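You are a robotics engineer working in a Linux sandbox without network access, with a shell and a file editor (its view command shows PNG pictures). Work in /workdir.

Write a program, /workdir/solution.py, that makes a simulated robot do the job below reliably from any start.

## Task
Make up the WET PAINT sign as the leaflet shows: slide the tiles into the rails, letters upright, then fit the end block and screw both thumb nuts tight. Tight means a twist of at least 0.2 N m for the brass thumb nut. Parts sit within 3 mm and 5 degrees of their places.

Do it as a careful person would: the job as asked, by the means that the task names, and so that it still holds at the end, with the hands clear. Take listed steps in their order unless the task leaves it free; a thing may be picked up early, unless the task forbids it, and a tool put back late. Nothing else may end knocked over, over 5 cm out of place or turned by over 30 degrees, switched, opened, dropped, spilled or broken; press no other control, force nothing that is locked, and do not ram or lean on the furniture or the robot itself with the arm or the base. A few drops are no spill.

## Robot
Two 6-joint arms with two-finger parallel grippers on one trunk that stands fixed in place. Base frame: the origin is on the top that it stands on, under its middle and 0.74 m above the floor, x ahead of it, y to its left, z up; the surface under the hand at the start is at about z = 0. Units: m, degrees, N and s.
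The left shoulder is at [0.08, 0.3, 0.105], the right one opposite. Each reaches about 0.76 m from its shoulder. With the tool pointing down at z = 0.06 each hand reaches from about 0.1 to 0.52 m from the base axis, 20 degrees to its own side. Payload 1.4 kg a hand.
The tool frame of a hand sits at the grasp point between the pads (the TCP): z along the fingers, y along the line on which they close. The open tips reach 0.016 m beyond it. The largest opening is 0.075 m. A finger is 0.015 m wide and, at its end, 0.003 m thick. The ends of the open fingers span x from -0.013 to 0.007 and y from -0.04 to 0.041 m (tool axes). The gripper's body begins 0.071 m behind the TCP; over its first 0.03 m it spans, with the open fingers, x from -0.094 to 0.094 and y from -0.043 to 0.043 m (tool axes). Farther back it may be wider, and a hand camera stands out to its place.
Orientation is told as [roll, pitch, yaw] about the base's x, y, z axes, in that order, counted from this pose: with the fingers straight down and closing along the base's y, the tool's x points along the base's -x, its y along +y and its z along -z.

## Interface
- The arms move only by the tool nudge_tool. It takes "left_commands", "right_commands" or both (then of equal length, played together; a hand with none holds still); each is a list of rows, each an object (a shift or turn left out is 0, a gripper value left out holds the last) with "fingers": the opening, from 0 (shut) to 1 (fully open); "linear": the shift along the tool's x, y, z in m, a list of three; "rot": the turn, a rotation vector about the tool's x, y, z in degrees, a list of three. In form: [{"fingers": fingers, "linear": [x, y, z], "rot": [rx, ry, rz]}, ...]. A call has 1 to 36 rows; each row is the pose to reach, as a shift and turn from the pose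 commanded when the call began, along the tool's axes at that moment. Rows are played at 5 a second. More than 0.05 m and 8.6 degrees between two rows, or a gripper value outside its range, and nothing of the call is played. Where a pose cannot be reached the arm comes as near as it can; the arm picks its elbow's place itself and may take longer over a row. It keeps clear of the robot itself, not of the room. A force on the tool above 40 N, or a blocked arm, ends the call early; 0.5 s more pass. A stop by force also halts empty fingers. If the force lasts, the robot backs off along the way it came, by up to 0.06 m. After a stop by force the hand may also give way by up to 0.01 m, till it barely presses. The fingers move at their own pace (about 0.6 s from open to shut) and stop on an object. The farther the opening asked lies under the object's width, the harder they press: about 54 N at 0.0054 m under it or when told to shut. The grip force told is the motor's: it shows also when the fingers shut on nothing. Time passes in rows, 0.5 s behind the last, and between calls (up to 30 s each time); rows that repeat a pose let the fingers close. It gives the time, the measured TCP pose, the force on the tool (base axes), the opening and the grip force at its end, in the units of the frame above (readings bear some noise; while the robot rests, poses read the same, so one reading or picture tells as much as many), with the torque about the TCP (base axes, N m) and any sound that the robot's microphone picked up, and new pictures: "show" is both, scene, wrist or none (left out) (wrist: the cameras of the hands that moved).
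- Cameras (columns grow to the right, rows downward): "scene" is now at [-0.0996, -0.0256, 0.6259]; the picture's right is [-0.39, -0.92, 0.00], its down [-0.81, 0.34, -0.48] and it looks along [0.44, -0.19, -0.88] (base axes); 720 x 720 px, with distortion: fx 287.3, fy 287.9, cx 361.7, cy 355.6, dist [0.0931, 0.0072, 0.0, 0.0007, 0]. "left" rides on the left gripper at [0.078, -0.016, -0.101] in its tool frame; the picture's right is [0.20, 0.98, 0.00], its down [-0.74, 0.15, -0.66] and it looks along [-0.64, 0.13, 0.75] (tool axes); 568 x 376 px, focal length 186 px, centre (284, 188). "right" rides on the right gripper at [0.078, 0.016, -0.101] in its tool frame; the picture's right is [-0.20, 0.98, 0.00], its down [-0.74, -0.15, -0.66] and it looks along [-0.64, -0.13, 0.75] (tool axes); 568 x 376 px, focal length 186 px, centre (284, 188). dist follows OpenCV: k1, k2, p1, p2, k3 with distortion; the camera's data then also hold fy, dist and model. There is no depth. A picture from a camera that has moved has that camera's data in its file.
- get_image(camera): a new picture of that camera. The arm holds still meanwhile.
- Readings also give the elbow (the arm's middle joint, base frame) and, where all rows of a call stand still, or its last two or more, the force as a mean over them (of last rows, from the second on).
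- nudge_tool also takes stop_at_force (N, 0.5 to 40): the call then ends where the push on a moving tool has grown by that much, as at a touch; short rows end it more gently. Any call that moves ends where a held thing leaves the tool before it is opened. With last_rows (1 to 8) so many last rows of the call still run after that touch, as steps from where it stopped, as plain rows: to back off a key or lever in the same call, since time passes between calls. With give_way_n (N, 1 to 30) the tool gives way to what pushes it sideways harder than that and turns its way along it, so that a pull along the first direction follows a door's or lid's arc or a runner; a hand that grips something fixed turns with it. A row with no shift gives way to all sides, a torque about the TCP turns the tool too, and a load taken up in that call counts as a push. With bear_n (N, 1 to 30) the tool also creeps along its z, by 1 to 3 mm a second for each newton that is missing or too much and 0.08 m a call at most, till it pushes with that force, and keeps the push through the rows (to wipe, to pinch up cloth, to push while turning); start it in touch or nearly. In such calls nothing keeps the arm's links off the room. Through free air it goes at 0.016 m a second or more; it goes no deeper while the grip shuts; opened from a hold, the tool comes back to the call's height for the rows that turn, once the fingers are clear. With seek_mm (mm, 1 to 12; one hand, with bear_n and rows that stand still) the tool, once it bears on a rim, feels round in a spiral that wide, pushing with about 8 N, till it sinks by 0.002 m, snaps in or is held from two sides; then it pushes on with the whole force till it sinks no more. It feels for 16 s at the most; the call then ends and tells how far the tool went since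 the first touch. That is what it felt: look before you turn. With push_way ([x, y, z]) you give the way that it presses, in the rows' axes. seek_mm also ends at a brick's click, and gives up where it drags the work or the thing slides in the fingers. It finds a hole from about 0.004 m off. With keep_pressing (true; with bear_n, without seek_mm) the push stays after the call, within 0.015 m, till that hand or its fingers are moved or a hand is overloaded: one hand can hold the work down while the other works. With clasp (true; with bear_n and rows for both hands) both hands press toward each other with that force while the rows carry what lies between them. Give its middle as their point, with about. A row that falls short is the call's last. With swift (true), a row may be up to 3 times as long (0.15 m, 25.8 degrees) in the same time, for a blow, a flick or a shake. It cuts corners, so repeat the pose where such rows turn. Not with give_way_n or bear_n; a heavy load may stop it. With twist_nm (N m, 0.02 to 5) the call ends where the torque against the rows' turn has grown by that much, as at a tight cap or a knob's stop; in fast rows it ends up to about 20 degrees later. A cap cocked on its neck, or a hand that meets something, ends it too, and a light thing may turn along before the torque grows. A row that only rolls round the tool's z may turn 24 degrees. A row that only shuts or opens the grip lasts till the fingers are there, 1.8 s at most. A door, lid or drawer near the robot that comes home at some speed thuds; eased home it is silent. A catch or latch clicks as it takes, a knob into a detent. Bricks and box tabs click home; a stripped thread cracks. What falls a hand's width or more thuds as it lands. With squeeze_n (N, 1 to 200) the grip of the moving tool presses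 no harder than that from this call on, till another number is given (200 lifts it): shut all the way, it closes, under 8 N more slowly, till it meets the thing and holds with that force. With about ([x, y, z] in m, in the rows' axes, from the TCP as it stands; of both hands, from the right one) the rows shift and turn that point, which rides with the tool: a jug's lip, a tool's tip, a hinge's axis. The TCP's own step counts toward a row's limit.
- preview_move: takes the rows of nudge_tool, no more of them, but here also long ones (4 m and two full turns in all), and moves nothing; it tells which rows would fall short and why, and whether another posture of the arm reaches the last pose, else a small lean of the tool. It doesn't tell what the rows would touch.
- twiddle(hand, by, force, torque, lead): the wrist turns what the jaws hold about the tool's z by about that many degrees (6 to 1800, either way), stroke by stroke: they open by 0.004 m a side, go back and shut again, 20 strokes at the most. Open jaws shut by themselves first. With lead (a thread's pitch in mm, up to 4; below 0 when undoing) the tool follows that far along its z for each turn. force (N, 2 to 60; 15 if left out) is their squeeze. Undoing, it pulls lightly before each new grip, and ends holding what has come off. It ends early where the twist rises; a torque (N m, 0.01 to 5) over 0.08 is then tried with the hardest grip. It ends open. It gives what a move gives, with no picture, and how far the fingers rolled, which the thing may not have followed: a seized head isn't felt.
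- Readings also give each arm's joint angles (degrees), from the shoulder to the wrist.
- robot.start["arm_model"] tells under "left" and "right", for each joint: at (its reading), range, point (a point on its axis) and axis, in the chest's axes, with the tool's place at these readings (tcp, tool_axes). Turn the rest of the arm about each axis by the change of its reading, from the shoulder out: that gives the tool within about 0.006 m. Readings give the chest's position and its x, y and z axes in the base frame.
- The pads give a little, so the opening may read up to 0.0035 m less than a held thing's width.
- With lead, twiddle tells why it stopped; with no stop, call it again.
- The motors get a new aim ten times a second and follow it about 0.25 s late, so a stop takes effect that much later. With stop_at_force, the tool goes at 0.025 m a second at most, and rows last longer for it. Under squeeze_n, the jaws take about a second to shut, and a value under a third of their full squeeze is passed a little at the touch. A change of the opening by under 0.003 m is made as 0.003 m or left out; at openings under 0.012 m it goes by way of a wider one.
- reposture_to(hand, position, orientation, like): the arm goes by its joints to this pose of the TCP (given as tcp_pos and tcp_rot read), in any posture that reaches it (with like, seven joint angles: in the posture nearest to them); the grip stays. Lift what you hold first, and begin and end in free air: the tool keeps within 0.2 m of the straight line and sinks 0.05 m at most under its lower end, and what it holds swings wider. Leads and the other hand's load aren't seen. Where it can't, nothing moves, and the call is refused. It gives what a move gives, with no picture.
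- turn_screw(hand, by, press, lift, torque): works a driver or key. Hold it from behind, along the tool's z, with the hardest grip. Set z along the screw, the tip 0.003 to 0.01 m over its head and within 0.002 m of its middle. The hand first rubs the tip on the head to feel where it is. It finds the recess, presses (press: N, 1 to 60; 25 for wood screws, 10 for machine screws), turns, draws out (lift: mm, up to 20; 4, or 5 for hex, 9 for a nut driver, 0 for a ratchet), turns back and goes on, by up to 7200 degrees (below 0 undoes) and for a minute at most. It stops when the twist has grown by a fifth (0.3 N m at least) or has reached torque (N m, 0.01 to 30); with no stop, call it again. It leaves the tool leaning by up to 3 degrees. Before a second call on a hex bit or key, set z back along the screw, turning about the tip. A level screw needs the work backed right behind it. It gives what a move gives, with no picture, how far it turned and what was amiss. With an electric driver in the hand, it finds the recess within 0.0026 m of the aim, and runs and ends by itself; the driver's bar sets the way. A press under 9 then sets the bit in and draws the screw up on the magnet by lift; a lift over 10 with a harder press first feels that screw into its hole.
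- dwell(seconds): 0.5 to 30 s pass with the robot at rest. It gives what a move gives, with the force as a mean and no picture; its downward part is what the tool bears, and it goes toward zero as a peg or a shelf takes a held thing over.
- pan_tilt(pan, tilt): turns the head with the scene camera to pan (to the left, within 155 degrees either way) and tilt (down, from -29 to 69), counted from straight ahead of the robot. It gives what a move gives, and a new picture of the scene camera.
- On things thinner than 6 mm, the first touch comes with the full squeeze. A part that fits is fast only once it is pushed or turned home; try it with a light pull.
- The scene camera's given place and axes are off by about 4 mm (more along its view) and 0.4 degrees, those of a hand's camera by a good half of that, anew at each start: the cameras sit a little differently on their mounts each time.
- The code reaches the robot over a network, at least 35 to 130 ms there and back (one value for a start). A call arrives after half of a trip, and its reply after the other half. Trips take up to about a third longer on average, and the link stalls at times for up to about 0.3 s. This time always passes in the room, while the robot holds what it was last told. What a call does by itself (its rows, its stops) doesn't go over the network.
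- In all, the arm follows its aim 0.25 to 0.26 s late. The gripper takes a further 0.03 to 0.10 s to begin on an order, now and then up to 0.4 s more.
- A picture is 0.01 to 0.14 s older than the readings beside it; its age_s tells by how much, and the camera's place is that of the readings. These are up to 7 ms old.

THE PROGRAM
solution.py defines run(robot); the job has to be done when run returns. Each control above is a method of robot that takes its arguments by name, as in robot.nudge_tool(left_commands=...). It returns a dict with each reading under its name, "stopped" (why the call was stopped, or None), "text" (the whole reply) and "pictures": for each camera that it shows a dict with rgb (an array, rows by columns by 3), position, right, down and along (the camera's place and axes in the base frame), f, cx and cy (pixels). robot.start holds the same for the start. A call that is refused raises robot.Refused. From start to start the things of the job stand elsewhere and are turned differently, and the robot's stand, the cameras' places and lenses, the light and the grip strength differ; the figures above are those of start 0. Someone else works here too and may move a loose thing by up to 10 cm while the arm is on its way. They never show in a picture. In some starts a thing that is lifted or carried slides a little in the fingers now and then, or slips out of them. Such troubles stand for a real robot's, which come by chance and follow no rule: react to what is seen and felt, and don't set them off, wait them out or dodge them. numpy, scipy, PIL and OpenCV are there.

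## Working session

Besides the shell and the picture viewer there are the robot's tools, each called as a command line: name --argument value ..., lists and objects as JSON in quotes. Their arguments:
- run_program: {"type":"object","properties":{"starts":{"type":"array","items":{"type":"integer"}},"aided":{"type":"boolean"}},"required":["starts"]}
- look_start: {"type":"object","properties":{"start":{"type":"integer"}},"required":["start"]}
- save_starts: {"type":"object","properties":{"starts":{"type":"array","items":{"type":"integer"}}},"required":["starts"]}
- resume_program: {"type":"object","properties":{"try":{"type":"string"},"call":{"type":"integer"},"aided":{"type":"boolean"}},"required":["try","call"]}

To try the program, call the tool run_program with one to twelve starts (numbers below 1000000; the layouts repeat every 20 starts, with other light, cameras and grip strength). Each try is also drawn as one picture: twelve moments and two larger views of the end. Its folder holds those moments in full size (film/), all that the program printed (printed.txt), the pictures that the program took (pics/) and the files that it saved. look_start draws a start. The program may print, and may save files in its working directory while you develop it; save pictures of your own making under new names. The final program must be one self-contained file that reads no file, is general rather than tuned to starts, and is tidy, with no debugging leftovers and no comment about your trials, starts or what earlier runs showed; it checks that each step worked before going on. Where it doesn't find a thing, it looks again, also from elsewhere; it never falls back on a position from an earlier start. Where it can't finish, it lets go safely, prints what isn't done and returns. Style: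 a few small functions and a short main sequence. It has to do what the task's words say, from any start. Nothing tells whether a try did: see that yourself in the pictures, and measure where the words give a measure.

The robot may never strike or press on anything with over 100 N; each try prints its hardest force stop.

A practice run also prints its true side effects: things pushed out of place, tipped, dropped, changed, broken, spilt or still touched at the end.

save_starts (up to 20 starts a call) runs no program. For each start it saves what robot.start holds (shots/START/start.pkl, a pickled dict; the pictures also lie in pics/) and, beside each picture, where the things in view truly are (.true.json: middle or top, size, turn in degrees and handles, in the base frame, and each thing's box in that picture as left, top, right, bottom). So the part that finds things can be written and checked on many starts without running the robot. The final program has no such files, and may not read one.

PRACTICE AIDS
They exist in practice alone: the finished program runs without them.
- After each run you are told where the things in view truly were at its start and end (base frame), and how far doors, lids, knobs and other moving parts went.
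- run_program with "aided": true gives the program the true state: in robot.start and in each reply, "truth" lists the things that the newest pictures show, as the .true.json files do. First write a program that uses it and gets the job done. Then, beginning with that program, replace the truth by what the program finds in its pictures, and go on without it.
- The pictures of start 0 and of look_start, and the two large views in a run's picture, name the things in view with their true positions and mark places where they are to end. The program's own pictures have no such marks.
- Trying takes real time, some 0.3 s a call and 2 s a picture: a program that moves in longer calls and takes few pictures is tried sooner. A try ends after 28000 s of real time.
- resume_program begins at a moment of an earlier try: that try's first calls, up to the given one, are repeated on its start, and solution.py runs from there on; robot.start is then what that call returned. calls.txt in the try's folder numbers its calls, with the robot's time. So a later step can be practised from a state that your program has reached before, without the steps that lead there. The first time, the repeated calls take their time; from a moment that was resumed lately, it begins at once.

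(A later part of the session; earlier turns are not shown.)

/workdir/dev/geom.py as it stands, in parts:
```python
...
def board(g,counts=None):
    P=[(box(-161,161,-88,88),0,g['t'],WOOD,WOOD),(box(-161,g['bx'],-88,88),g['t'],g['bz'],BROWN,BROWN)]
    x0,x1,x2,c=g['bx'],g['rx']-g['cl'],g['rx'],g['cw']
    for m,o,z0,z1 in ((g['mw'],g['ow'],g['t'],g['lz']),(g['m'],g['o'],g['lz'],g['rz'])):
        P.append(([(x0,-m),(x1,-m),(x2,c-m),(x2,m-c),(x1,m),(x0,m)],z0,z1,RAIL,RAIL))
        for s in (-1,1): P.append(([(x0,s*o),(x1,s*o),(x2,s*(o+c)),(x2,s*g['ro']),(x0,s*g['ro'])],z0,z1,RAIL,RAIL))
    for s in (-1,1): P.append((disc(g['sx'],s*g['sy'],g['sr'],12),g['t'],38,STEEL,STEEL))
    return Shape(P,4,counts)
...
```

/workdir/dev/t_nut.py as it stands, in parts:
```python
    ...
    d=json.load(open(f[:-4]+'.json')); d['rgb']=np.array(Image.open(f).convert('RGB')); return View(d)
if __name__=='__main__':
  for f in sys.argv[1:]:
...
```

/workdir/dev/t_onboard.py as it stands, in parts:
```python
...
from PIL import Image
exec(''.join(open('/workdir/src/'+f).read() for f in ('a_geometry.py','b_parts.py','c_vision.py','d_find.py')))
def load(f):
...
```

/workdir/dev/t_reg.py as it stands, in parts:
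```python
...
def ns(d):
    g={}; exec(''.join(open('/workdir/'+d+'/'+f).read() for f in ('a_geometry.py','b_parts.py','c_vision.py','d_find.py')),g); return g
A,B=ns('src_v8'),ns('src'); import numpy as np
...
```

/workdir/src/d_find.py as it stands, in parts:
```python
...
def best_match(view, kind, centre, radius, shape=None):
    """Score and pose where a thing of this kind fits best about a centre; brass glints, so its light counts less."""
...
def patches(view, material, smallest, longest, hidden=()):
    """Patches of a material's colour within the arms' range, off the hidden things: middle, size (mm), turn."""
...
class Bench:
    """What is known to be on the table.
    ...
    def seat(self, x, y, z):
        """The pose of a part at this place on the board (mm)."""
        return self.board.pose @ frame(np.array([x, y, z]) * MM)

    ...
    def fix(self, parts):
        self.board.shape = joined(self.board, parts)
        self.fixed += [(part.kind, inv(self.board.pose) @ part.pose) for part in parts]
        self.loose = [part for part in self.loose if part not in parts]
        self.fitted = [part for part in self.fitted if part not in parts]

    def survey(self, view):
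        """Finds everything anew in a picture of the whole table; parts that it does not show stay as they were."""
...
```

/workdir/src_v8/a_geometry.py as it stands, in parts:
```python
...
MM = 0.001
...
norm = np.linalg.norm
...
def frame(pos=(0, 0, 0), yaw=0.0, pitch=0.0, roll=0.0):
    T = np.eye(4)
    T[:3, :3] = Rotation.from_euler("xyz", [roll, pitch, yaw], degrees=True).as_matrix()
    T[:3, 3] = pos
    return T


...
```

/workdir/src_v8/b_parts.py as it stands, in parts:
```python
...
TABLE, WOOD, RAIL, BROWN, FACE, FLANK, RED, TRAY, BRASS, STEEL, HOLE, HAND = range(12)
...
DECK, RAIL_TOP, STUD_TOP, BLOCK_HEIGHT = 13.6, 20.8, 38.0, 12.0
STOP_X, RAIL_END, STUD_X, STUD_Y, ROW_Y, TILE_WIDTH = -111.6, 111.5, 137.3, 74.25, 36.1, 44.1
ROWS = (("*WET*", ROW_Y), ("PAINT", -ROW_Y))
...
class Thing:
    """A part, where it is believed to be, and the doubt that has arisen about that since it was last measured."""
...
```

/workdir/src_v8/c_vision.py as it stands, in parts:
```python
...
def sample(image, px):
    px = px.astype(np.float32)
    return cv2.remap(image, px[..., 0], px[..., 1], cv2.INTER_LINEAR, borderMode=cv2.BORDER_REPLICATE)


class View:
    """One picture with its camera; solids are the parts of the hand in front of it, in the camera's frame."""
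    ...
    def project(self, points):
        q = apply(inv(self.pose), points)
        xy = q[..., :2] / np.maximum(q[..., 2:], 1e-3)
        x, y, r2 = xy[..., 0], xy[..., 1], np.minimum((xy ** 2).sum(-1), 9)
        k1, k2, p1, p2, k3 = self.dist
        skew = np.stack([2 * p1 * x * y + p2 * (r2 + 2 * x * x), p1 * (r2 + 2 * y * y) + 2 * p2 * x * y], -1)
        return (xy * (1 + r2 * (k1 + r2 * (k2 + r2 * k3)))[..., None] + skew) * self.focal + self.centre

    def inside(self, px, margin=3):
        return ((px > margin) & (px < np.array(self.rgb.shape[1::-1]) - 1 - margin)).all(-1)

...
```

run_program --starts '[504,509,502,516,505,513,507,511]'

```text
start 504: the program ran to its end; ended at 1835 s after 920 calls; force stops 0; side effects: none; picture: runs/046_start504/film.png
truly, at the start (base frame, m): railed sign board middle [0.393, -0.105, 0.019], turned 87.0 degrees; diamond tile middle [0.418, 0.169, 0.011], turned -85.0 degrees; letter w tile middle [0.438, -0.38, 0.011], turned -89.0 degrees; letter e tile middle [0.325, 0.252, 0.011], turned -85.0 degrees; letter t tile middle [0.247, 0.155, 0.011], turned -85.0 degrees; diamond tile middle [0.354, -0.457, 0.011], turned -89.0 degrees; letter p tile middle [0.239, 0.244, 0.011], turned -85.0 degrees; letter a tile middle [0.44, -0.455, 0.011], turned -89.0 degrees; letter i tile middle [0.411, 0.259, 0.011], turned -85.0 degrees; letter n tile middle [0.333, 0.162, 0.011], turned -85.0 degrees; letter t tile middle [0.352, -0.382, 0.011], turned -89.0 degrees; end block middle [0.386, -0.533, 0.01], turned -89.0 degrees; brass thumb nut middle [0.247, -0.275, 0.007], turned -129.0 degrees; tile tray middle [0.329, 0.207, 0.007], turned -85.0 degrees; end block tray middle [0.354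, -0.46, 0.007], turned -89.0 degrees; wet paint sign leaflet middle [0.623, -0.082, 0.133], turned -90.0 degrees
truly, at the end (base frame, m): railed sign board middle [0.393, -0.105, 0.019], turned 87.0 degrees; diamond tile middle [0.352, -0.192, 0.021], turned 87.0 degrees; letter w tile middle [0.354, -0.148, 0.021], turned 87.0 degrees; letter e tile middle [0.357, -0.104, 0.021], turned 87.0 degrees; letter t tile middle [0.359, -0.06, 0.021], turned 87.0 degrees; diamond tile middle [0.362, -0.016, 0.021], turned 87.0 degrees; letter p tile middle [0.424, -0.196, 0.021], turned 87.0 degrees; letter a tile middle [0.427, -0.152, 0.021], turned 87.0 degrees; letter i tile middle [0.429, -0.108, 0.021], turned 87.0 degrees; letter n tile middle [0.432, -0.064, 0.021], turned 87.0 degrees; letter t tile middle [0.434, -0.02, 0.021], turned 87.0 degrees; end block middle [0.483, -0.305, 0.006], turned -92.0 degrees; brass thumb nut middle [0.247, -0.275, 0.007], turned -129.0 degrees; brass thumb nut middle [0.153, -0.347, 0.007], turned 37.0 degrees; orange t-shirt middle [0.297, -0.74, 0.035], its own corners (two of the hem, then the upper outer ends) [[0.216, -0.735, 0.002], [0.292, -0.717, 0.001], [0.313, -0.838, 0.001], [0.236, -0.667, 0.003]], the middle of its top edge [0.389, -0.793, 0.002], 17% lying open; end block tray middle [0.354, -0.46, 0.007], turned -89.0 degrees

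start 509: the program ran to its end; ended at 3104 s after 1679 calls; force stops 0; side effects: none; picture: runs/046_start509/film.png
truly, at the start (base frame, m): railed sign board middle [0.279, 0.121, 0.019], turned -5.0 degrees; diamond tile middle [0.437, 0.405, 0.011], turned -81.0 degrees; letter w tile middle [0.465, -0.187, 0.011], turned -85.0 degrees; letter e tile middle [0.338, 0.481, 0.011], turned -81.0 degrees; letter t tile middle [0.267, 0.379, 0.011], turned -81.0 degrees; diamond tile middle [0.386, -0.269, 0.011], turned -85.0 degrees; letter p tile middle [0.253, 0.467, 0.011], turned -81.0 degrees; letter a tile middle [0.471, -0.262, 0.011], turned -85.0 degrees; letter i tile middle [0.423, 0.494, 0.011], turned -81.0 degrees; letter n tile middle [0.352, 0.392, 0.011], turned -81.0 degrees; letter t tile middle [0.38, -0.194, 0.011], turned -85.0 degrees; end block middle [0.421, -0.343, 0.01], turned -85.0 degrees; brass thumb nut middle [0.267, -0.191, 0.011], turned -125.0 degrees; brass thumb nut middle [0.12, -0.132, 0.007], turned -35.0 degrees; end block tray middle [0.386, -0.272, 0.007], turned -85.0 degrees; tile tray middle [0.345, 0.436, 0.007], turned -81.0 degrees
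truly, at the end (base frame, m): railed sign board middle [0.279, 0.121, 0.019], turned -5.0 degrees; diamond tile middle [0.193, 0.165, 0.021], turned -5.0 degrees; letter w tile middle [0.237, 0.161, 0.021], turned -5.0 degrees; letter e tile middle [0.282, 0.158, 0.021], turned -5.0 degrees; letter t tile middle [0.363, 0.078, 0.021], turned -5.0 degrees; diamond tile middle [0.369, 0.15, 0.021], turned 175.0 degrees; letter p tile middle [0.187, 0.093, 0.021], turned -4.0 degrees; letter a tile middle [0.231, 0.089, 0.021], turned -4.0 degrees; letter i tile middle [0.275, 0.086, 0.021], turned -4.0 degrees; letter n tile middle [0.319, 0.082, 0.021], turned -4.0 degrees; letter t tile middle [0.325, 0.154, 0.021], turned -5.0 degrees; end block middle [0.416, 0.111, 0.02], turned -5.0 degrees; brass thumb nut middle [0.421, 0.185, 0.033], turned -165.0 degrees; brass thumb nut middle [0.12, -0.132, 0.007], turned -35.0 degrees; orange t-shirt middle [0.297, -0.54, 0.035], its own corners (two of the hem, then the upper outer ends) [[0.216, -0.535, 0.002], [0.292, -0.517, 0.001], [0.313, -0.638, 0.001], [0.236, -0.467, 0.003]], the middle of its top edge [0.389, -0.593, 0.002], 17% lying open; tile tray middle [0.345, 0.436, 0.007], turned -81.0 degrees

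start 502: the program ran to its end; ended at 1478 s after 1023 calls; force stops 0; side effects: none; picture: runs/046_start502/film.png
truly, at the start (base frame, m): railed sign board middle [0.362, -0.144, 0.019], turned -104.0 degrees; diamond tile middle [0.45, 0.154, 0.011], turned -95.0 degrees; letter w tile middle [0.396, -0.449, 0.011], turned -76.0 degrees; letter e tile middle [0.371, 0.251, 0.011], turned -95.0 degrees; letter t tile middle [0.278, 0.169, 0.011], turned -95.0 degrees; diamond tile middle [0.331, -0.543, 0.011], turned -76.0 degrees; letter p tile middle [0.286, 0.258, 0.011], turned -95.0 degrees; letter a tile middle [0.414, -0.521, 0.011], turned -76.0 degrees; letter i tile middle [0.457, 0.244, 0.011], turned -95.0 degrees; letter n tile middle [0.364, 0.162, 0.011], turned -95.0 degrees; letter t tile middle [0.312, -0.47, 0.011], turned -76.0 degrees; end block middle [0.379, -0.61, 0.01], turned -76.0 degrees; brass thumb nut middle [0.27, -0.362, 0.007], turned -42.0 degrees; brass thumb nut middle [0.144, -0.313, 0.007], turned -163.0 degrees; tile tray middle [0.368, 0.206, 0.007], turned -95.0 degrees; end block tray middle [0.332, -0.546, 0.007], turned -76.0 degrees
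truly, at the end (base frame, m): railed sign board middle [0.362, -0.143, 0.019], turned -104.0 degrees; diamond tile middle [0.376, -0.236, 0.021], turned -104.0 degrees; letter w tile middle [0.408, -0.108, 0.021], turned -104.0 degrees; letter e tile middle [0.397, -0.151, 0.021], turned -104.0 degrees; letter t tile middle [0.306, -0.219, 0.021], turned -104.0 degrees; diamond tile middle [0.418, -0.065, 0.021], turned -104.0 degrees; letter p tile middle [0.349, -0.048, 0.021], turned -104.0 degrees; letter a tile middle [0.338, -0.091, 0.021], turned -104.0 degrees; letter i tile middle [0.328, -0.134, 0.021], turned -104.0 degrees; letter n tile middle [0.317, -0.176, 0.021], turned -104.0 degrees; letter t tile middle [0.386, -0.193, 0.021], turned -104.0 degrees; end block middle [0.329, -0.275, 0.02], turned -104.0 degrees; brass thumb nut middle [0.388, -0.284, 0.033], turned 6.0 degrees; brass thumb nut middle [0.147, -0.313, 0.007], turned -165.0 degrees; end block tray middle [0.332, -0.546, 0.007], turned -76.0 degrees; orange t-shirt middle [0.297, -0.79, 0.035], its own corners (two of the hem, then the upper outer ends) [[0.216, -0.785, 0.002], [0.292, -0.767, 0.001], [0.313, -0.888, 0.001], [0.236, -0.717, 0.003]], the middle of its top edge [0.389, -0.843, 0.002], 17% lying open

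start 516: the program ran to its end; ended at 2321 s after 1225 calls; force stops 0; side effects: none; picture: runs/046_start516/film.png
truly, at the start (base frame, m): railed sign board middle [0.254, 0.107, 0.019], turned 6.0 degrees; diamond tile middle [0.395, 0.39, 0.011], turned -98.0 degrees; letter w tile middle [0.408, -0.219, 0.011], turned -91.0 degrees; letter e tile middle [0.322, 0.491, 0.011], turned -98.0 degrees; diamond tile middle [0.321, -0.293, 0.011], turned -91.0 degrees; letter p tile middle [0.236, 0.502, 0.011], turned -98.0 degrees; letter a tile middle [0.407, -0.294, 0.011], turned -91.0 degrees; letter i tile middle [0.407, 0.479, 0.011], turned -98.0 degrees; letter n tile middle [0.31, 0.402, 0.011], turned -98.0 degrees; letter t tile middle [0.322, -0.218, 0.011], turned -91.0 degrees; end block middle [0.35, -0.37, 0.01], turned -91.0 degrees; brass thumb nut middle [0.256, -0.228, 0.011], turned 74.0 degrees; brass thumb nut middle [0.096, -0.106, 0.007], turned -44.0 degrees; end block tray middle [0.321, -0.296, 0.007], turned -91.0 degrees; tile tray middle [0.316, 0.446, 0.007], turned -98.0 degrees; orange t-shirt middle [0.297, -0.54, 0.035], its own corners (two of the hem, then the upper outer ends) [[0.216, -0.535, 0.002], [0.292, -0.517, 0.001], [0.313, -0.638, 0.001], [0.236, -0.467, 0.003]], the middle of its top edge [0.389, -0.593, 0.002], 17% lying open
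truly, at the end (base frame, m): railed sign board middle [0.255, 0.107, 0.019], turned 6.0 degrees; diamond tile middle [0.163, 0.134, 0.021], turned -174.0 degrees; letter w tile middle [0.206, 0.138, 0.021], turned 6.0 degrees; letter e tile middle [0.25, 0.143, 0.021], turned 6.0 degrees; letter t tile middle [0.294, 0.148, 0.021], turned 6.0 degrees; diamond tile middle [0.338, 0.152, 0.021], turned 6.0 degrees; letter p tile middle [0.17, 0.062, 0.021], turned 6.0 degrees; letter a tile middle [0.214, 0.067, 0.021], turned 6.0 degrees; letter i tile middle [0.258, 0.071, 0.021], turned 6.0 degrees; letter n tile middle [0.301, 0.075, 0.021], turned 6.0 degrees; letter t tile middle [0.345, 0.08, 0.021], turned 6.0 degrees; end block middle [0.391, 0.122, 0.02], turned 6.0 degrees; brass thumb nut middle [0.383, 0.195, 0.033], turned 54.0 degrees; brass thumb nut middle [0.412, -0.169, 0.013], turned 99.0 degrees; orange t-shirt middle [0.297, -0.54, 0.035], its own corners (two of the hem, then the upper outer ends) [[0.216, -0.535, 0.002], [0.292, -0.517, 0.001], [0.313, -0.638, 0.001], [0.236, -0.467, 0.003]], the middle of its top edge [0.389, -0.593, 0.002], 17% lying open; tile tray middle [0.316, 0.446, 0.007], turned -98.0 degrees

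start 505: the program ran to its end; ended at 1658 s after 943 calls; force stops 0; side effects: none; picture: runs/046_start505/film.png
truly, at the start (base frame, m): railed sign board middle [0.32, -0.156, 0.019], turned -94.0 degrees; diamond tile middle [0.423, 0.16, 0.011], turned -88.0 degrees; letter w tile middle [0.469, -0.461, 0.011], turned -87.0 degrees; letter e tile middle [0.334, 0.247, 0.011], turned -88.0 degrees; letter t tile middle [0.251, 0.153, 0.011], turned -88.0 degrees; diamond tile middle [0.387, -0.54, 0.011], turned -87.0 degrees; letter p tile middle [0.248, 0.243, 0.011], turned -88.0 degrees; letter a tile middle [0.473, -0.535, 0.011], turned -87.0 degrees; letter i tile middle [0.419, 0.25, 0.011], turned -88.0 degrees; letter n tile middle [0.337, 0.157, 0.011], turned -88.0 degrees; letter t tile middle [0.383, -0.465, 0.011], turned -87.0 degrees; end block middle [0.42, -0.615, 0.01], turned -87.0 degrees; brass thumb nut middle [0.302, -0.492, 0.011], turned 51.0 degrees; brass thumb nut middle [0.307, -0.357, 0.007], turned -93.0 degrees; tile tray middle [0.335, 0.202, 0.007], turned -88.0 degrees; end block tray middle [0.387, -0.543, 0.007], turned -87.0 degrees
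truly, at the end (base frame, m): railed sign board middle [0.322, -0.157, 0.019], turned -93.0 degrees; diamond tile middle [0.352, -0.246, 0.021], turned -94.0 degrees; letter w tile middle [0.36, -0.114, 0.021], turned -94.0 degrees; letter e tile middle [0.357, -0.158, 0.021], turned -94.0 degrees; letter t tile middle [0.281, -0.242, 0.021], turned -93.0 degrees; diamond tile middle [0.362, -0.07, 0.021], turned -94.0 degrees; letter p tile middle [0.291, -0.066, 0.021], turned -93.0 degrees; letter a tile middle [0.288, -0.11, 0.021], turned -93.0 degrees; letter i tile middle [0.285, -0.154, 0.021], turned -93.0 degrees; letter n tile middle [0.283, -0.198, 0.021], turned -93.0 degrees; letter t tile middle [0.355, -0.202, 0.021], turned -94.0 degrees; end block middle [0.314, -0.293, 0.02], turned -93.0 degrees; brass thumb nut middle [0.24, -0.289, 0.033], turned 161.0 degrees; brass thumb nut middle [0.388, -0.298, 0.033], turned -44.0 degrees; orange t-shirt middle [0.297, -0.79, 0.035], its own corners (two of the hem, then the upper outer ends) [[0.216, -0.785, 0.002], [0.292, -0.767, 0.001], [0.313, -0.888, 0.001], [0.236, -0.717, 0.003]], the middle of its top edge [0.389, -0.843, 0.002], 17% lying open; end block tray middle [0.387, -0.543, 0.007], turned -87.0 degrees

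start 513: the program ran to its end; ended at 1733 s after 804 calls; force stops 0; side effects: none; picture: runs/046_start513/film.png
truly, at the start (base frame, m): railed sign board middle [0.352, -0.094, 0.019], turned -88.0 degrees; diamond tile middle [0.452, 0.188, 0.011], turned -92.0 degrees; letter w tile middle [0.449, -0.359, 0.011], turned -98.0 degrees; letter e tile middle [0.369, 0.281, 0.011], turned -92.0 degrees; letter t tile middle [0.28, 0.194, 0.011], turned -92.0 degrees; diamond tile middle [0.353, -0.421, 0.011], turned -98.0 degrees; letter p tile middle [0.283, 0.284, 0.011], turned -92.0 degrees; letter a tile middle [0.439, -0.433, 0.011], turned -98.0 degrees; letter i tile middle [0.455, 0.278, 0.011], turned -92.0 degrees; letter n tile middle [0.366, 0.191, 0.011], turned -92.0 degrees; letter t tile middle [0.364, -0.347, 0.011], turned -98.0 degrees; end block middle [0.372, -0.502, 0.01], turned -98.0 degrees; brass thumb nut middle [0.191, -0.237, 0.007], turned 44.0 degrees; brass thumb nut middle [0.264, -0.411, 0.011], turned 82.0 degrees; tile tray middle [0.368, 0.236, 0.007], turned -92.0 degrees; end block tray middle [0.353, -0.424, 0.007], turned -98.0 degrees
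truly, at the end (base frame, m): railed sign board middle [0.352, -0.094, 0.019], turned -88.0 degrees; diamond tile middle [0.392, -0.179, 0.021], turned -88.0 degrees; letter w tile middle [0.387, -0.047, 0.021], turned -88.0 degrees; letter e tile middle [0.388, -0.091, 0.021], turned -88.0 degrees; letter t tile middle [0.32, -0.182, 0.021], turned -88.0 degrees; diamond tile middle [0.385, -0.003, 0.021], turned -88.0 degrees; letter p tile middle [0.313, -0.006, 0.021], turned -88.0 degrees; letter a tile middle [0.315, -0.05, 0.021], turned -88.0 degrees; letter i tile middle [0.317, -0.094, 0.021], turned -88.0 degrees; letter n tile middle [0.318, -0.138, 0.021], turned -88.0 degrees; letter t tile middle [0.39, -0.135, 0.021], turned -88.0 degrees; end block middle [0.381, -0.292, 0.014], turned -97.0 degrees; brass thumb nut middle [0.191, -0.237, 0.007], turned 44.0 degrees; brass thumb nut middle [0.264, -0.411, 0.011], turned 82.0 degrees; orange t-shirt middle [0.297, -0.74, 0.035], its own corners (two of the hem, then the upper outer ends) [[0.216, -0.735, 0.002], [0.292, -0.717, 0.001], [0.313, -0.838, 0.001], [0.236, -0.667, 0.003]], the middle of its top edge [0.389, -0.793, 0.002], 17% lying open; end block tray middle [0.353, -0.424, 0.007], turned -98.0 degrees

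start 507: the program ran to its end; ended at 1718 s after 822 calls; force stops 0; side effects: none; picture: runs/046_start507/film.png
truly, at the start (base frame, m): railed sign board middle [0.253, -0.006, 0.019], turned -161.0 degrees; diamond tile middle [0.35, 0.264, 0.011], turned -94.0 degrees; letter w tile middle [0.378, -0.375, 0.011], turned -95.0 degrees; letter e tile middle [0.27, 0.359, 0.011], turned -94.0 degrees; letter t tile middle [0.179, 0.275, 0.011], turned -94.0 degrees; diamond tile middle [0.286, -0.442, 0.011], turned -95.0 degrees; letter p tile middle [0.184, 0.365, 0.011], turned -94.0 degrees; letter a tile middle [0.371, -0.449, 0.011], turned -95.0 degrees; letter i tile middle [0.356, 0.354, 0.011], turned -94.0 degrees; letter n tile middle [0.264, 0.27, 0.011], turned -94.0 degrees; letter t tile middle [0.293, -0.367, 0.011], turned -95.0 degrees; end block middle [0.309, -0.521, 0.01], turned -95.0 degrees; brass thumb nut middle [0.206, -0.232, 0.007], turned -95.0 degrees; tile tray middle [0.267, 0.314, 0.007], turned -94.0 degrees; wet paint sign leaflet middle [0.554, -0.183, 0.133], turned -91.0 degrees; end block tray middle [0.286, -0.445, 0.007], turned -95.0 degrees
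truly, at the end (base frame, m): railed sign board middle [0.253, -0.006, 0.019], turned -161.0 degrees; diamond tile middle [0.349, -0.012, 0.021], turned -161.0 degrees; letter w tile middle [0.307, -0.026, 0.021], turned -161.0 degrees; letter e tile middle [0.265, -0.04, 0.021], turned -161.0 degrees; letter t tile middle [0.224, -0.054, 0.021], turned -161.0 degrees; diamond tile middle [0.182, -0.068, 0.021], turned -161.0 degrees; letter p tile middle [0.326, 0.057, 0.021], turned -161.0 degrees; letter a tile middle [0.284, 0.042, 0.021], turned -161.0 degrees; letter i tile middle [0.242, 0.029, 0.021], turned -161.0 degrees; letter n tile middle [0.201, 0.014, 0.021], turned -161.0 degrees; letter t tile middle [0.159, 0.0, 0.021], turned -161.0 degrees; end block middle [0.226, -0.107, 0.028], turned -11.0 degrees; brass thumb nut middle [0.222, -0.402, 0.011], turned -60.0 degrees; brass thumb nut middle [0.206, -0.232, 0.007], turned -95.0 degrees; orange t-shirt middle [0.247, -0.69, 0.035], its own corners (two of the hem, then the upper outer ends) [[0.166, -0.685, 0.002], [0.242, -0.667, 0.001], [0.263, -0.788, 0.001], [0.186, -0.617, 0.003]], the middle of its top edge [0.339, -0.743, 0.002], 17% lying open; end block tray middle [0.286, -0.445, 0.007], turned -95.0 degrees

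start 511: the program ran to its end; ended at 1328 s after 659 calls; force stops 0; side effects: none; picture: runs/046_start511/film.png
truly, at the start (base frame, m): railed sign board middle [0.304, -0.133, 0.019], turned -105.0 degrees; diamond tile middle [0.443, 0.147, 0.011], turned -94.0 degrees; letter w tile middle [0.414, -0.374, 0.011], turned -84.0 degrees; letter e tile middle [0.363, 0.243, 0.011], turned -94.0 degrees; letter t tile middle [0.272, 0.159, 0.011], turned -94.0 degrees; diamond tile middle [0.337, -0.459, 0.011], turned -84.0 degrees; letter p tile middle [0.278, 0.249, 0.011], turned -94.0 degrees; letter a tile middle [0.422, -0.449, 0.011], turned -84.0 degrees; letter i tile middle [0.449, 0.237, 0.011], turned -94.0 degrees; letter n tile middle [0.358, 0.153, 0.011], turned -94.0 degrees; letter t tile middle [0.329, -0.384, 0.011], turned -84.0 degrees; end block middle [0.376, -0.532, 0.01], turned -84.0 degrees; brass thumb nut middle [0.234, -0.379, 0.011], turned 81.0 degrees; tile tray middle [0.361, 0.198, 0.007], turned -94.0 degrees; end block tray middle [0.337, -0.462, 0.007], turned -84.0 degrees; wet paint sign leaflet middle [0.631, -0.107, 0.133], turned -90.0 degrees
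truly, at the end (base frame, m): railed sign board middle [0.304, -0.133, 0.019], turned -105.0 degrees; diamond tile middle [0.316, -0.227, 0.021], turned -105.0 degrees; letter w tile middle [0.351, -0.099, 0.021], turned -105.0 degrees; letter e tile middle [0.34, -0.142, 0.021], turned -105.0 degrees; letter t tile middle [0.248, -0.208, 0.021], turned -105.0 degrees; diamond tile middle [0.363, -0.057, 0.021], turned -105.0 degrees; letter p tile middle [0.293, -0.038, 0.021], turned -105.0 degrees; letter a tile middle [0.281, -0.081, 0.021], turned -105.0 degrees; letter i tile middle [0.27, -0.123, 0.021], turned -105.0 degrees; letter n tile middle [0.259, -0.166, 0.021], turned -105.0 degrees; letter t tile middle [0.328, -0.184, 0.021], turned -105.0 degrees; end block middle [0.3, -0.317, 0.016], turned -89.0 degrees; brass thumb nut middle [0.234, -0.379, 0.011], turned 81.0 degrees; brass thumb nut middle [0.22, -0.449, 0.011], turned -103.0 degrees; orange t-shirt middle [0.297, -0.74, 0.035], its own corners (two of the hem, then the upper outer ends) [[0.216, -0.735, 0.002], [0.292, -0.717, 0.001], [0.313, -0.838, 0.001], [0.236, -0.667, 0.003]], the middle of its top edge [0.389, -0.793, 0.002], 17% lying open; end block tray middle [0.337, -0.462, 0.007], turned -84.0 degrees
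```

```bash
cd /workdir && for r in 504 513 507 511; do echo "#### $r"; awk '/== the end block/{f=1} f' runs/046_start$r/out.txt | grep -v "^ L.* [lr] \[.*\] *$" | cut -c1-190 | grep -v "^ L[0-9]* c[0-9]* [lr] \[[^]]*\] *\(nut\|block\|board\|back\)[^>]*$" | head -42; done
```

```text
#### 504
== the end block t=1004 call [659]
 plan block [ 378. -542.    4.] right turn 90 lean 16 op 56 1 calls 10
 L99 c671 r [-1.3 -0.9 -0.2  0.1 -0.1  0.1] >block:0.71
 L100 c673 r [-0.3 -0.8  0.1  0.  -0.1 -0.1] board:0.41 >block:0.73
 DROP block [ 480. -294.   50.] on board [-176.  -102.4   53.  -178.3]
the end block: dropped on purpose
 S101 board[387, -112, 0]:0.90 tray:0.75 tray:0.65 nut[241, -281, 0]:0.71 nut[146, -352, 0]:0.71
   effort 1
   effort 2
   effort 1
   effort 2
the end block: no block part is to be found
 S112 board[392, -113, 0]:0.94 tray:0.78 tray:0.62 nut[246, -282, 0]:0.71 nut[151, -354, 0]:0.73
   effort 1
   effort 1
   effort 2
the end block: no block part is to be found
 S123 board[389, -113, 0]:0.92 tray:0.78 tray:0.65 nut[149, -354, 0]:0.70 nut[243, -282, 0]:0.71
   effort 1
   effort 1
   effort 2
   effort 1
the end block: no block part is to be found
 S134 board[387, -112, 0]:0.90 tray:0.72 tray:0.57 nut[240, -281, 0]:0.71 nut[146, -352, 0]:0.71
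 L135 c800 l [-2.7 -5.2  2.4  0.  -0.  -1.3] >board:0.96
 L138 c809 r [-9.4  0.8  1.   0.1 -5.2 -3. ] >board:0.85
 cal left [ 0.3  0.5 -0.1  0.4 -0.7 -0.7] [ 1.1 -0.5  3.   0.1 -0.3 -0.1] lens [-2.1 -0.6 -0.7  0.1 -0.1 -0.3] 0.99
 cal right [ 0.2  0.3 -0.5 -4.   0.7  2.9] [-24.9  -6.7   1.7  -0.4  -0.3   0.1] lens [-1.2  3.6 -0.3  0.   0.1  0.3] 0.97
   effort 1
   effort 1
   effort 2
the end block: no block part is to be found
 S151 board[392, -113, 0]:0.94 tray:0.78 tray:0.65 nut[246, -282, 0]:0.71 nut[151, -354, 0]:0.79
   effort 1
   effort 2
   effort 1
   effort 2
   effort 1
   effort 2
   effort 1
   effort 1
   effort 2
#### 513
== the end block t=911 call [547]
 plan block [ 374. -497.    3.] right turn 90 lean 0 op 56 0 calls 4
 L84 c553 r [-0.4 -1.1 -0.   0.3 -0.   0.1] >block:0.79
 L85 c555 r [-0.5 -0.2 -0.4  0.  -0.1 -0.1] >block:0.79
 DROP block [ 387. -301.   46.] on board [215.8  23.1  47.7  -3.1]
the end block: dropped on purpose
 S86 board[355, -86, 0]:0.92 tray:0.75 tray:0.65 nut[192, -230, 0]:0.70 nut[266, -405, 4]:0.70
   effort 1
   effort 2
   effort 1
   effort 2
the end block: no block part is to be found
 S97 board[350, -88, 0]:0.92 tray:0.85 tray:0.38 nut[189, -232, 0]:0.71 nut[262, -406, 4]:0.70
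   effort 1
   effort 2
   effort 1
   effort 2
the end block: no block part is to be found
 S108 board[352, -87, 0]:0.94 tray:0.91 tray:0.59 nut[190, -231, 0]:0.71 nut[264, -405, 4]:0.70
   effort 1
   effort 2
 plan block [419. 659.   0.] left turn 90 lean 16 op 64 relay [ 180. -180.] 180 calls 9
   effort 1
   effort 2
 L115 c675 l FAIL[ 0. -0.  0.  0. -0.  0.] 
the end block: the block is not where it was
 S116 board[355, -86, 0]:0.92 tray:0.72 tray:0.63 nut[192, -230, 0]:0.70 nut[266, -405, 4]:0.70
 L117 c684 l [ 0.2 11.4  2.9  2.5  0.9  1.2] >board:0.84
 L120 c693 r [-0.2  8.5  1.   0.7 -2.7 -3.4] >board:0.87
 cal left [0.4 0.8 0.1 1.1 0.6 1.3] [ 5.8 10.   4.8  0.7 -0.2 -0.1] lens [-1.5 -0.4  0.5  0.1 -0.1 -0.3] 0.97
 cal right [ 0.1  0.3 -0.4 -2.   0.1  3.2] [-6.8  1.7  2.3 -0.2 -0.2  0. ] lens [ 0.2 -1.4 -2.8  0.1  0.1  0.3] 0.97
   effort 1
   effort 2
   effort 1
   effort 1
   effort 2
the end block: no block part is to be found
 S133 board[350, -88, 0]:0.92 tray:0.85 tray:0.27 nut[189, -232, 0]:0.71 nut[262, -406, 4]:0.70
   effort 1
   effort 2
   effort 1
   effort 1
#### 507
== the end block t=854 call [540]
 plan block [ 307. -526.    4.] right turn 90 lean 0 op 56 1 calls 10
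 L77 c552 r [-0.2 -0.3 -0.5  0.3 -0.1  0.1] >block:0.81
 L78 c554 r [ 0.1  0.1 -0.1 -0.  -0.1 -0. ] >block:0.77
 DROP block [ 223. -105.   49.] on board [ 54.6  81.9  50.6 153.8]
the end block: dropped on purpose
 S79 board[247, -9, 0]:0.75 tray:0.63 tray:0.44 nut[202, -233, 0]:0.71 nut[218, -402, 4]:0.70
 plan block [340. 700.   0.] left turn 90 lean 16 op 64 0 calls 9
   effort 1
   effort 2
 L88 c609 l FAIL[ 0.2  0.  -0.   0.  -0.   0. ] 
the end block: the block is not where it was
 S89 board[251, -9, 0]:0.75 tray:0.70 tray:0.67 nut[205, -234, 0]:0.71 nut[222, -403, 4]:0.70
 plan block [316. 705.   0.] left turn 90 lean 8 op 64 0 calls 9
   effort 1
   effort 2
 L98 c653 l FAIL[ 0.   0.1 -0.   0.  -0.  -0. ] 
the end block: the block is not where it was
 S99 board[249, -9, 0]:0.74 tray:0.53 tray:0.60 nut[203, -234, 0]:0.71 nut[220, -403, 4]:0.70
   effort 1
   effort 2
the end block: no block part is to be found
 S110 board[247, -9, 0]:0.74 tray:0.68 tray:0.44 nut[202, -233, 0]:0.71 nut[218, -402, 4]:0.70
 L111 c698 l [-3.9 -1.1  1.4  0.3  0.8 -2.1] >board:0.85 nut:0.11
 L114 c707 r [-7.9  5.   0.7  3.2 -1.3 -1.4] >board:0.69
   effort 1
   effort 2
 cal left [-0.1  0.2  0.2  0.4 -0.7 -2.8] [-1.   0.4  2.8  0.3 -0.1  0. ] lens [ 1.7 -1.9 -3.2  0.1 -0.  -0.2] 0.97
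 cal right [ 0.1  0.1 -0.3 -2.6 -1.8  1.5] [-14.6  -6.8   2.2   0.2   0.2   0. ] lens [-0.8 -0.6  0.8  0.1  0.   0.3] 0.95
   effort 1
   effort 2
   effort 1
   effort 2
the end block: no block part is to be found
 S127 board[251, -9, 0]:0.75 tray:0.67 tray:0.65 nut[205, -234, 0]:0.71 nut[222, -403, 4]:0.70
   effort 1
   effort 2
   effort 1
   effort 2
 plan block [355. 697.   0.] left turn 90 lean 16 op 64 0 calls 9
   effort 1
   effort 2
#### 511
== the end block t=836 call [510]
 plan block [ 381. -536.    4.] right turn 90 lean 0 op 56 0 calls 4
 L83 c516 r [-0.   0.4 -0.3  0.3  0.   0.1] >block:0.80
 L84 c518 r [ 0.  -0.  -0.5  0.1 -0.1 -0. ] >block:0.78
 DROP block [ 311. -302.   47.] on board [160.4  43.   47.8   3.9]
the end block: dropped on purpose
 S85 board[313, -137, 0]:0.92 tray:0.76 tray:0.56 nut[225, -455, 4]:0.70 nut[240, -384, 4]:0.65
   effort 1
   effort 2
   effort 1
   effort 2
the end block: no block part is to be found
 S96 board[311, -134, 0]:0.95 tray:0.91 tray:0.57 nut[238, -380, 4]:0.62 nut[223, -450, 4]:0.70
   effort 1
   effort 2
   effort 1
   effort 2
the end block: no block part is to be found
 S107 board[312, -136, 0]:0.93 tray:0.78 tray:0.65 nut[239, -382, 4]:0.63 nut[224, -453, 4]:0.70
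   effort 1
   effort 2
the end block: no hand reaches the place
 S114 board[313, -138, 0]:0.94 tray:0.70 tray:0.63 nut[225, -455, 4]:0.70 nut[240, -385, 4]:0.65 block[420, 655, 0]:0.00
 L115 c637 l [ 6.9 -3.7  2.   0.3 -1.5 -2. ] >board:0.82
 L118 c646 r [ 5.8  2.2  0.5  2.3 -3.5  2.7] >board:0.90
   effort 1
   effort 2
 cal left [ 0.   0.3 -0.2 -1.1  0.5 -2.1] [ 0.6 -2.6  3.   0.5 -0.2 -0. ] lens [ 2.7 -0.7 -1.   0.1  0.  -0.3] 0.97
 cal right [-0.  -0.3 -0.2 -3.  -0.3 -2.7] [-7.6 -0.2 -0.2  0.5 -0.  -0. ] lens [ 0.1  1.6 -0.2  0.   0.1  0.3] 0.96
the end block: no hand reaches the place
 S121 board[311, -135, 0]:0.94 tray:0.91 tray:0.49 nut[238, -380, 4]:0.62 nut[223, -450, 4]:0.70 block[420, 655, 0]:0.00
the end block: no hand reaches the place
 S122 board[312, -136, 0]:0.94 tray:0.78 tray:0.63 nut[239, -382, 4]:0.66 nut[224, -452, 4]:0.70 block[420, 655, 0]:0.00
the end block: no hand reaches the place
Not done: the end block and what follows it.
END t=1321 calls 659 real 1123
```

```bash
cd /workdir && python3 - <<'E'
from PIL import Image
import glob
num=lambda f:int(f.split('/')[-1].split('_')[0])
W=Image.new('RGB',(1400,1050))
for k,(r,box) in enumerate([(504,(380,170,660,380)),(513,(380,190,660,400)),(507,(260,230,540,440)),(511,(380,210,660,420))]):
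    f=sorted(glob.glob(f'runs/046_start{r}/pics/*scene.png'),key=num)[-1]
    W.paste(Image.open(f).convert('RGB').crop(box).resize((700,525),Image.LANCZOS),((k%2)*700,(k//2)*525))
W.save('tmp/v.png')
E
```

```text
(no output)
```

View /workdir/tmp/v.png

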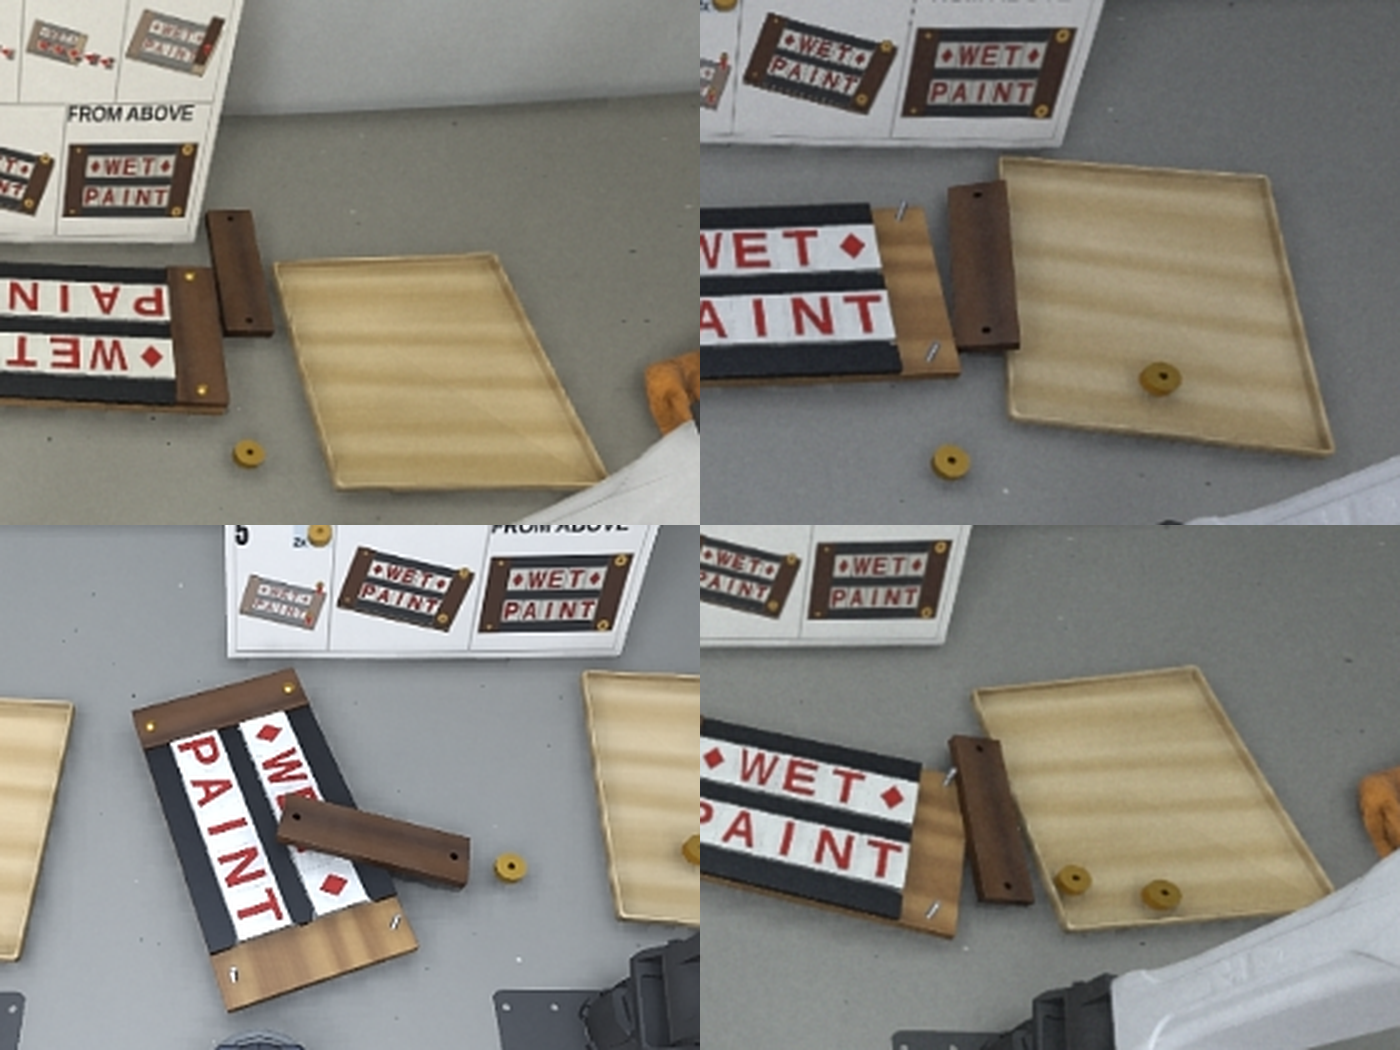

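```bash
cd /workdir && cat > dev/t_block.py <<'E'
import sys,pickle,glob,time,json
from PIL import Image
exec(''.join(open('/workdir/src/'+f).read() for f in ('a_geometry.py','b_parts.py','c_vision.py','d_find.py')))
def load(f):
    p=json.load(open(f.replace('.png','.json'))); p['rgb']=np.array(Image.open(f).convert('RGB')); return View(p)
num=lambda f:int(f.split('/')[-1].split('_')[0])
def bench():
    b=Bench(); b.fix([Thing(l,b.seat(STOP_X+(i+.5)*TILE_WIDTH,y,DECK)) for w,y in ROWS for i,l in enumerate(w)]); return b
if __name__=='__main__':
  ims=[]
  for r,true in ((504,(.483,-.305)),(513,(.381,-.292)),(507,(.226,-.107)),(511,(.3,-.317))):
    f=sorted(glob.glob(f'/workdir/runs/046_start{r}/pics/*scene.png'),key=num)[-1]
    v=load(f); b=bench(); b.survey(v); sb=Thing("block", b.board.pose @ frame((-STUD_X * MM, 0, 0)))
    print(r,[((m*1000).round().tolist()[:2],np.round(s).tolist(),'%.2f'%best_match(v,'block',m,22*MM)[0]) for m,s,_ in patches(v,BROWN,2000,500,[sb])],'at truth %.2f'%best_match(v,'block',(*true,0),22*MM)[0])
    grid=np.dstack(np.meshgrid(np.arange(-50,600,2),np.arange(-800,750,2),[13]))*MM; px=v.project(grid); chart,shown=sample(v.feat,px),v.inside(px)
    grey=shown&(norm(chart[...,1:],axis=-1)<.2); light,redder,yellower=np.moveaxis(chart-np.median(chart[grey],axis=0),-1,0)
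    m=shown&(redder>.13)&(abs(yellower-.2)<.22)&(light<-.08)
    i,j=int((true[1]+.8)/.002),int((true[0]+.05)/.002); print('   colour at truth',np.round([a[i-3:i+3,j-3:j+3].mean() for a in (light,redder,yellower)],2))
    rgb=sample(v.rgb,px); rgb[m]=rgb[m]*.4+(0,150,0); ims.append(rgb[100:560].astype(np.uint8))
  Image.fromarray(np.hstack(ims)).save('/workdir/tmp/v.png')
E
python3 dev/t_block.py
```

```text
504 [([343.0, -715.0], [53.0, 211.0], '0.27'), ([472.0, -311.0], [50.0, 176.0], '0.49'), ([323.0, -76.0], [251.0, 52.0], '0.50'), ([444.0, 604.0], [288.0, 308.0], '0.27')] at truth 0.49
   colour at truth [-0.31  0.21  0.14]
513 [([308.0, -660.0], [56.0, 149.0], '0.28'), ([354.0, -244.0], [159.0, 291.0], '0.25'), ([444.0, 615.0], [266.0, 308.0], '0.25')] at truth 0.55
   colour at truth [-0.3   0.18  0.1 ]
507 [([302.0, -662.0], [49.0, 210.0], '0.36'), ([540.0, -394.0], [20.0, 119.0], '0.34'), ([539.0, -278.0], [36.0, 112.0], '0.36'), ([237.0, -109.0], [184.0, 69.0], '0.40'), ([391.0, 664.0], [393.0, 184.0], '0.30')] at truth 0.39
   colour at truth [-0.27  0.23  0.17]
511 [([346.0, -714.0], [63.0, 217.0], '0.30'), ([271.0, -288.0], [149.0, 278.0], '0.28'), ([449.0, 613.0], [270.0, 298.0], '0.27')] at truth 0.51
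   colour at truth [-0.28  0.23  0.17]
```

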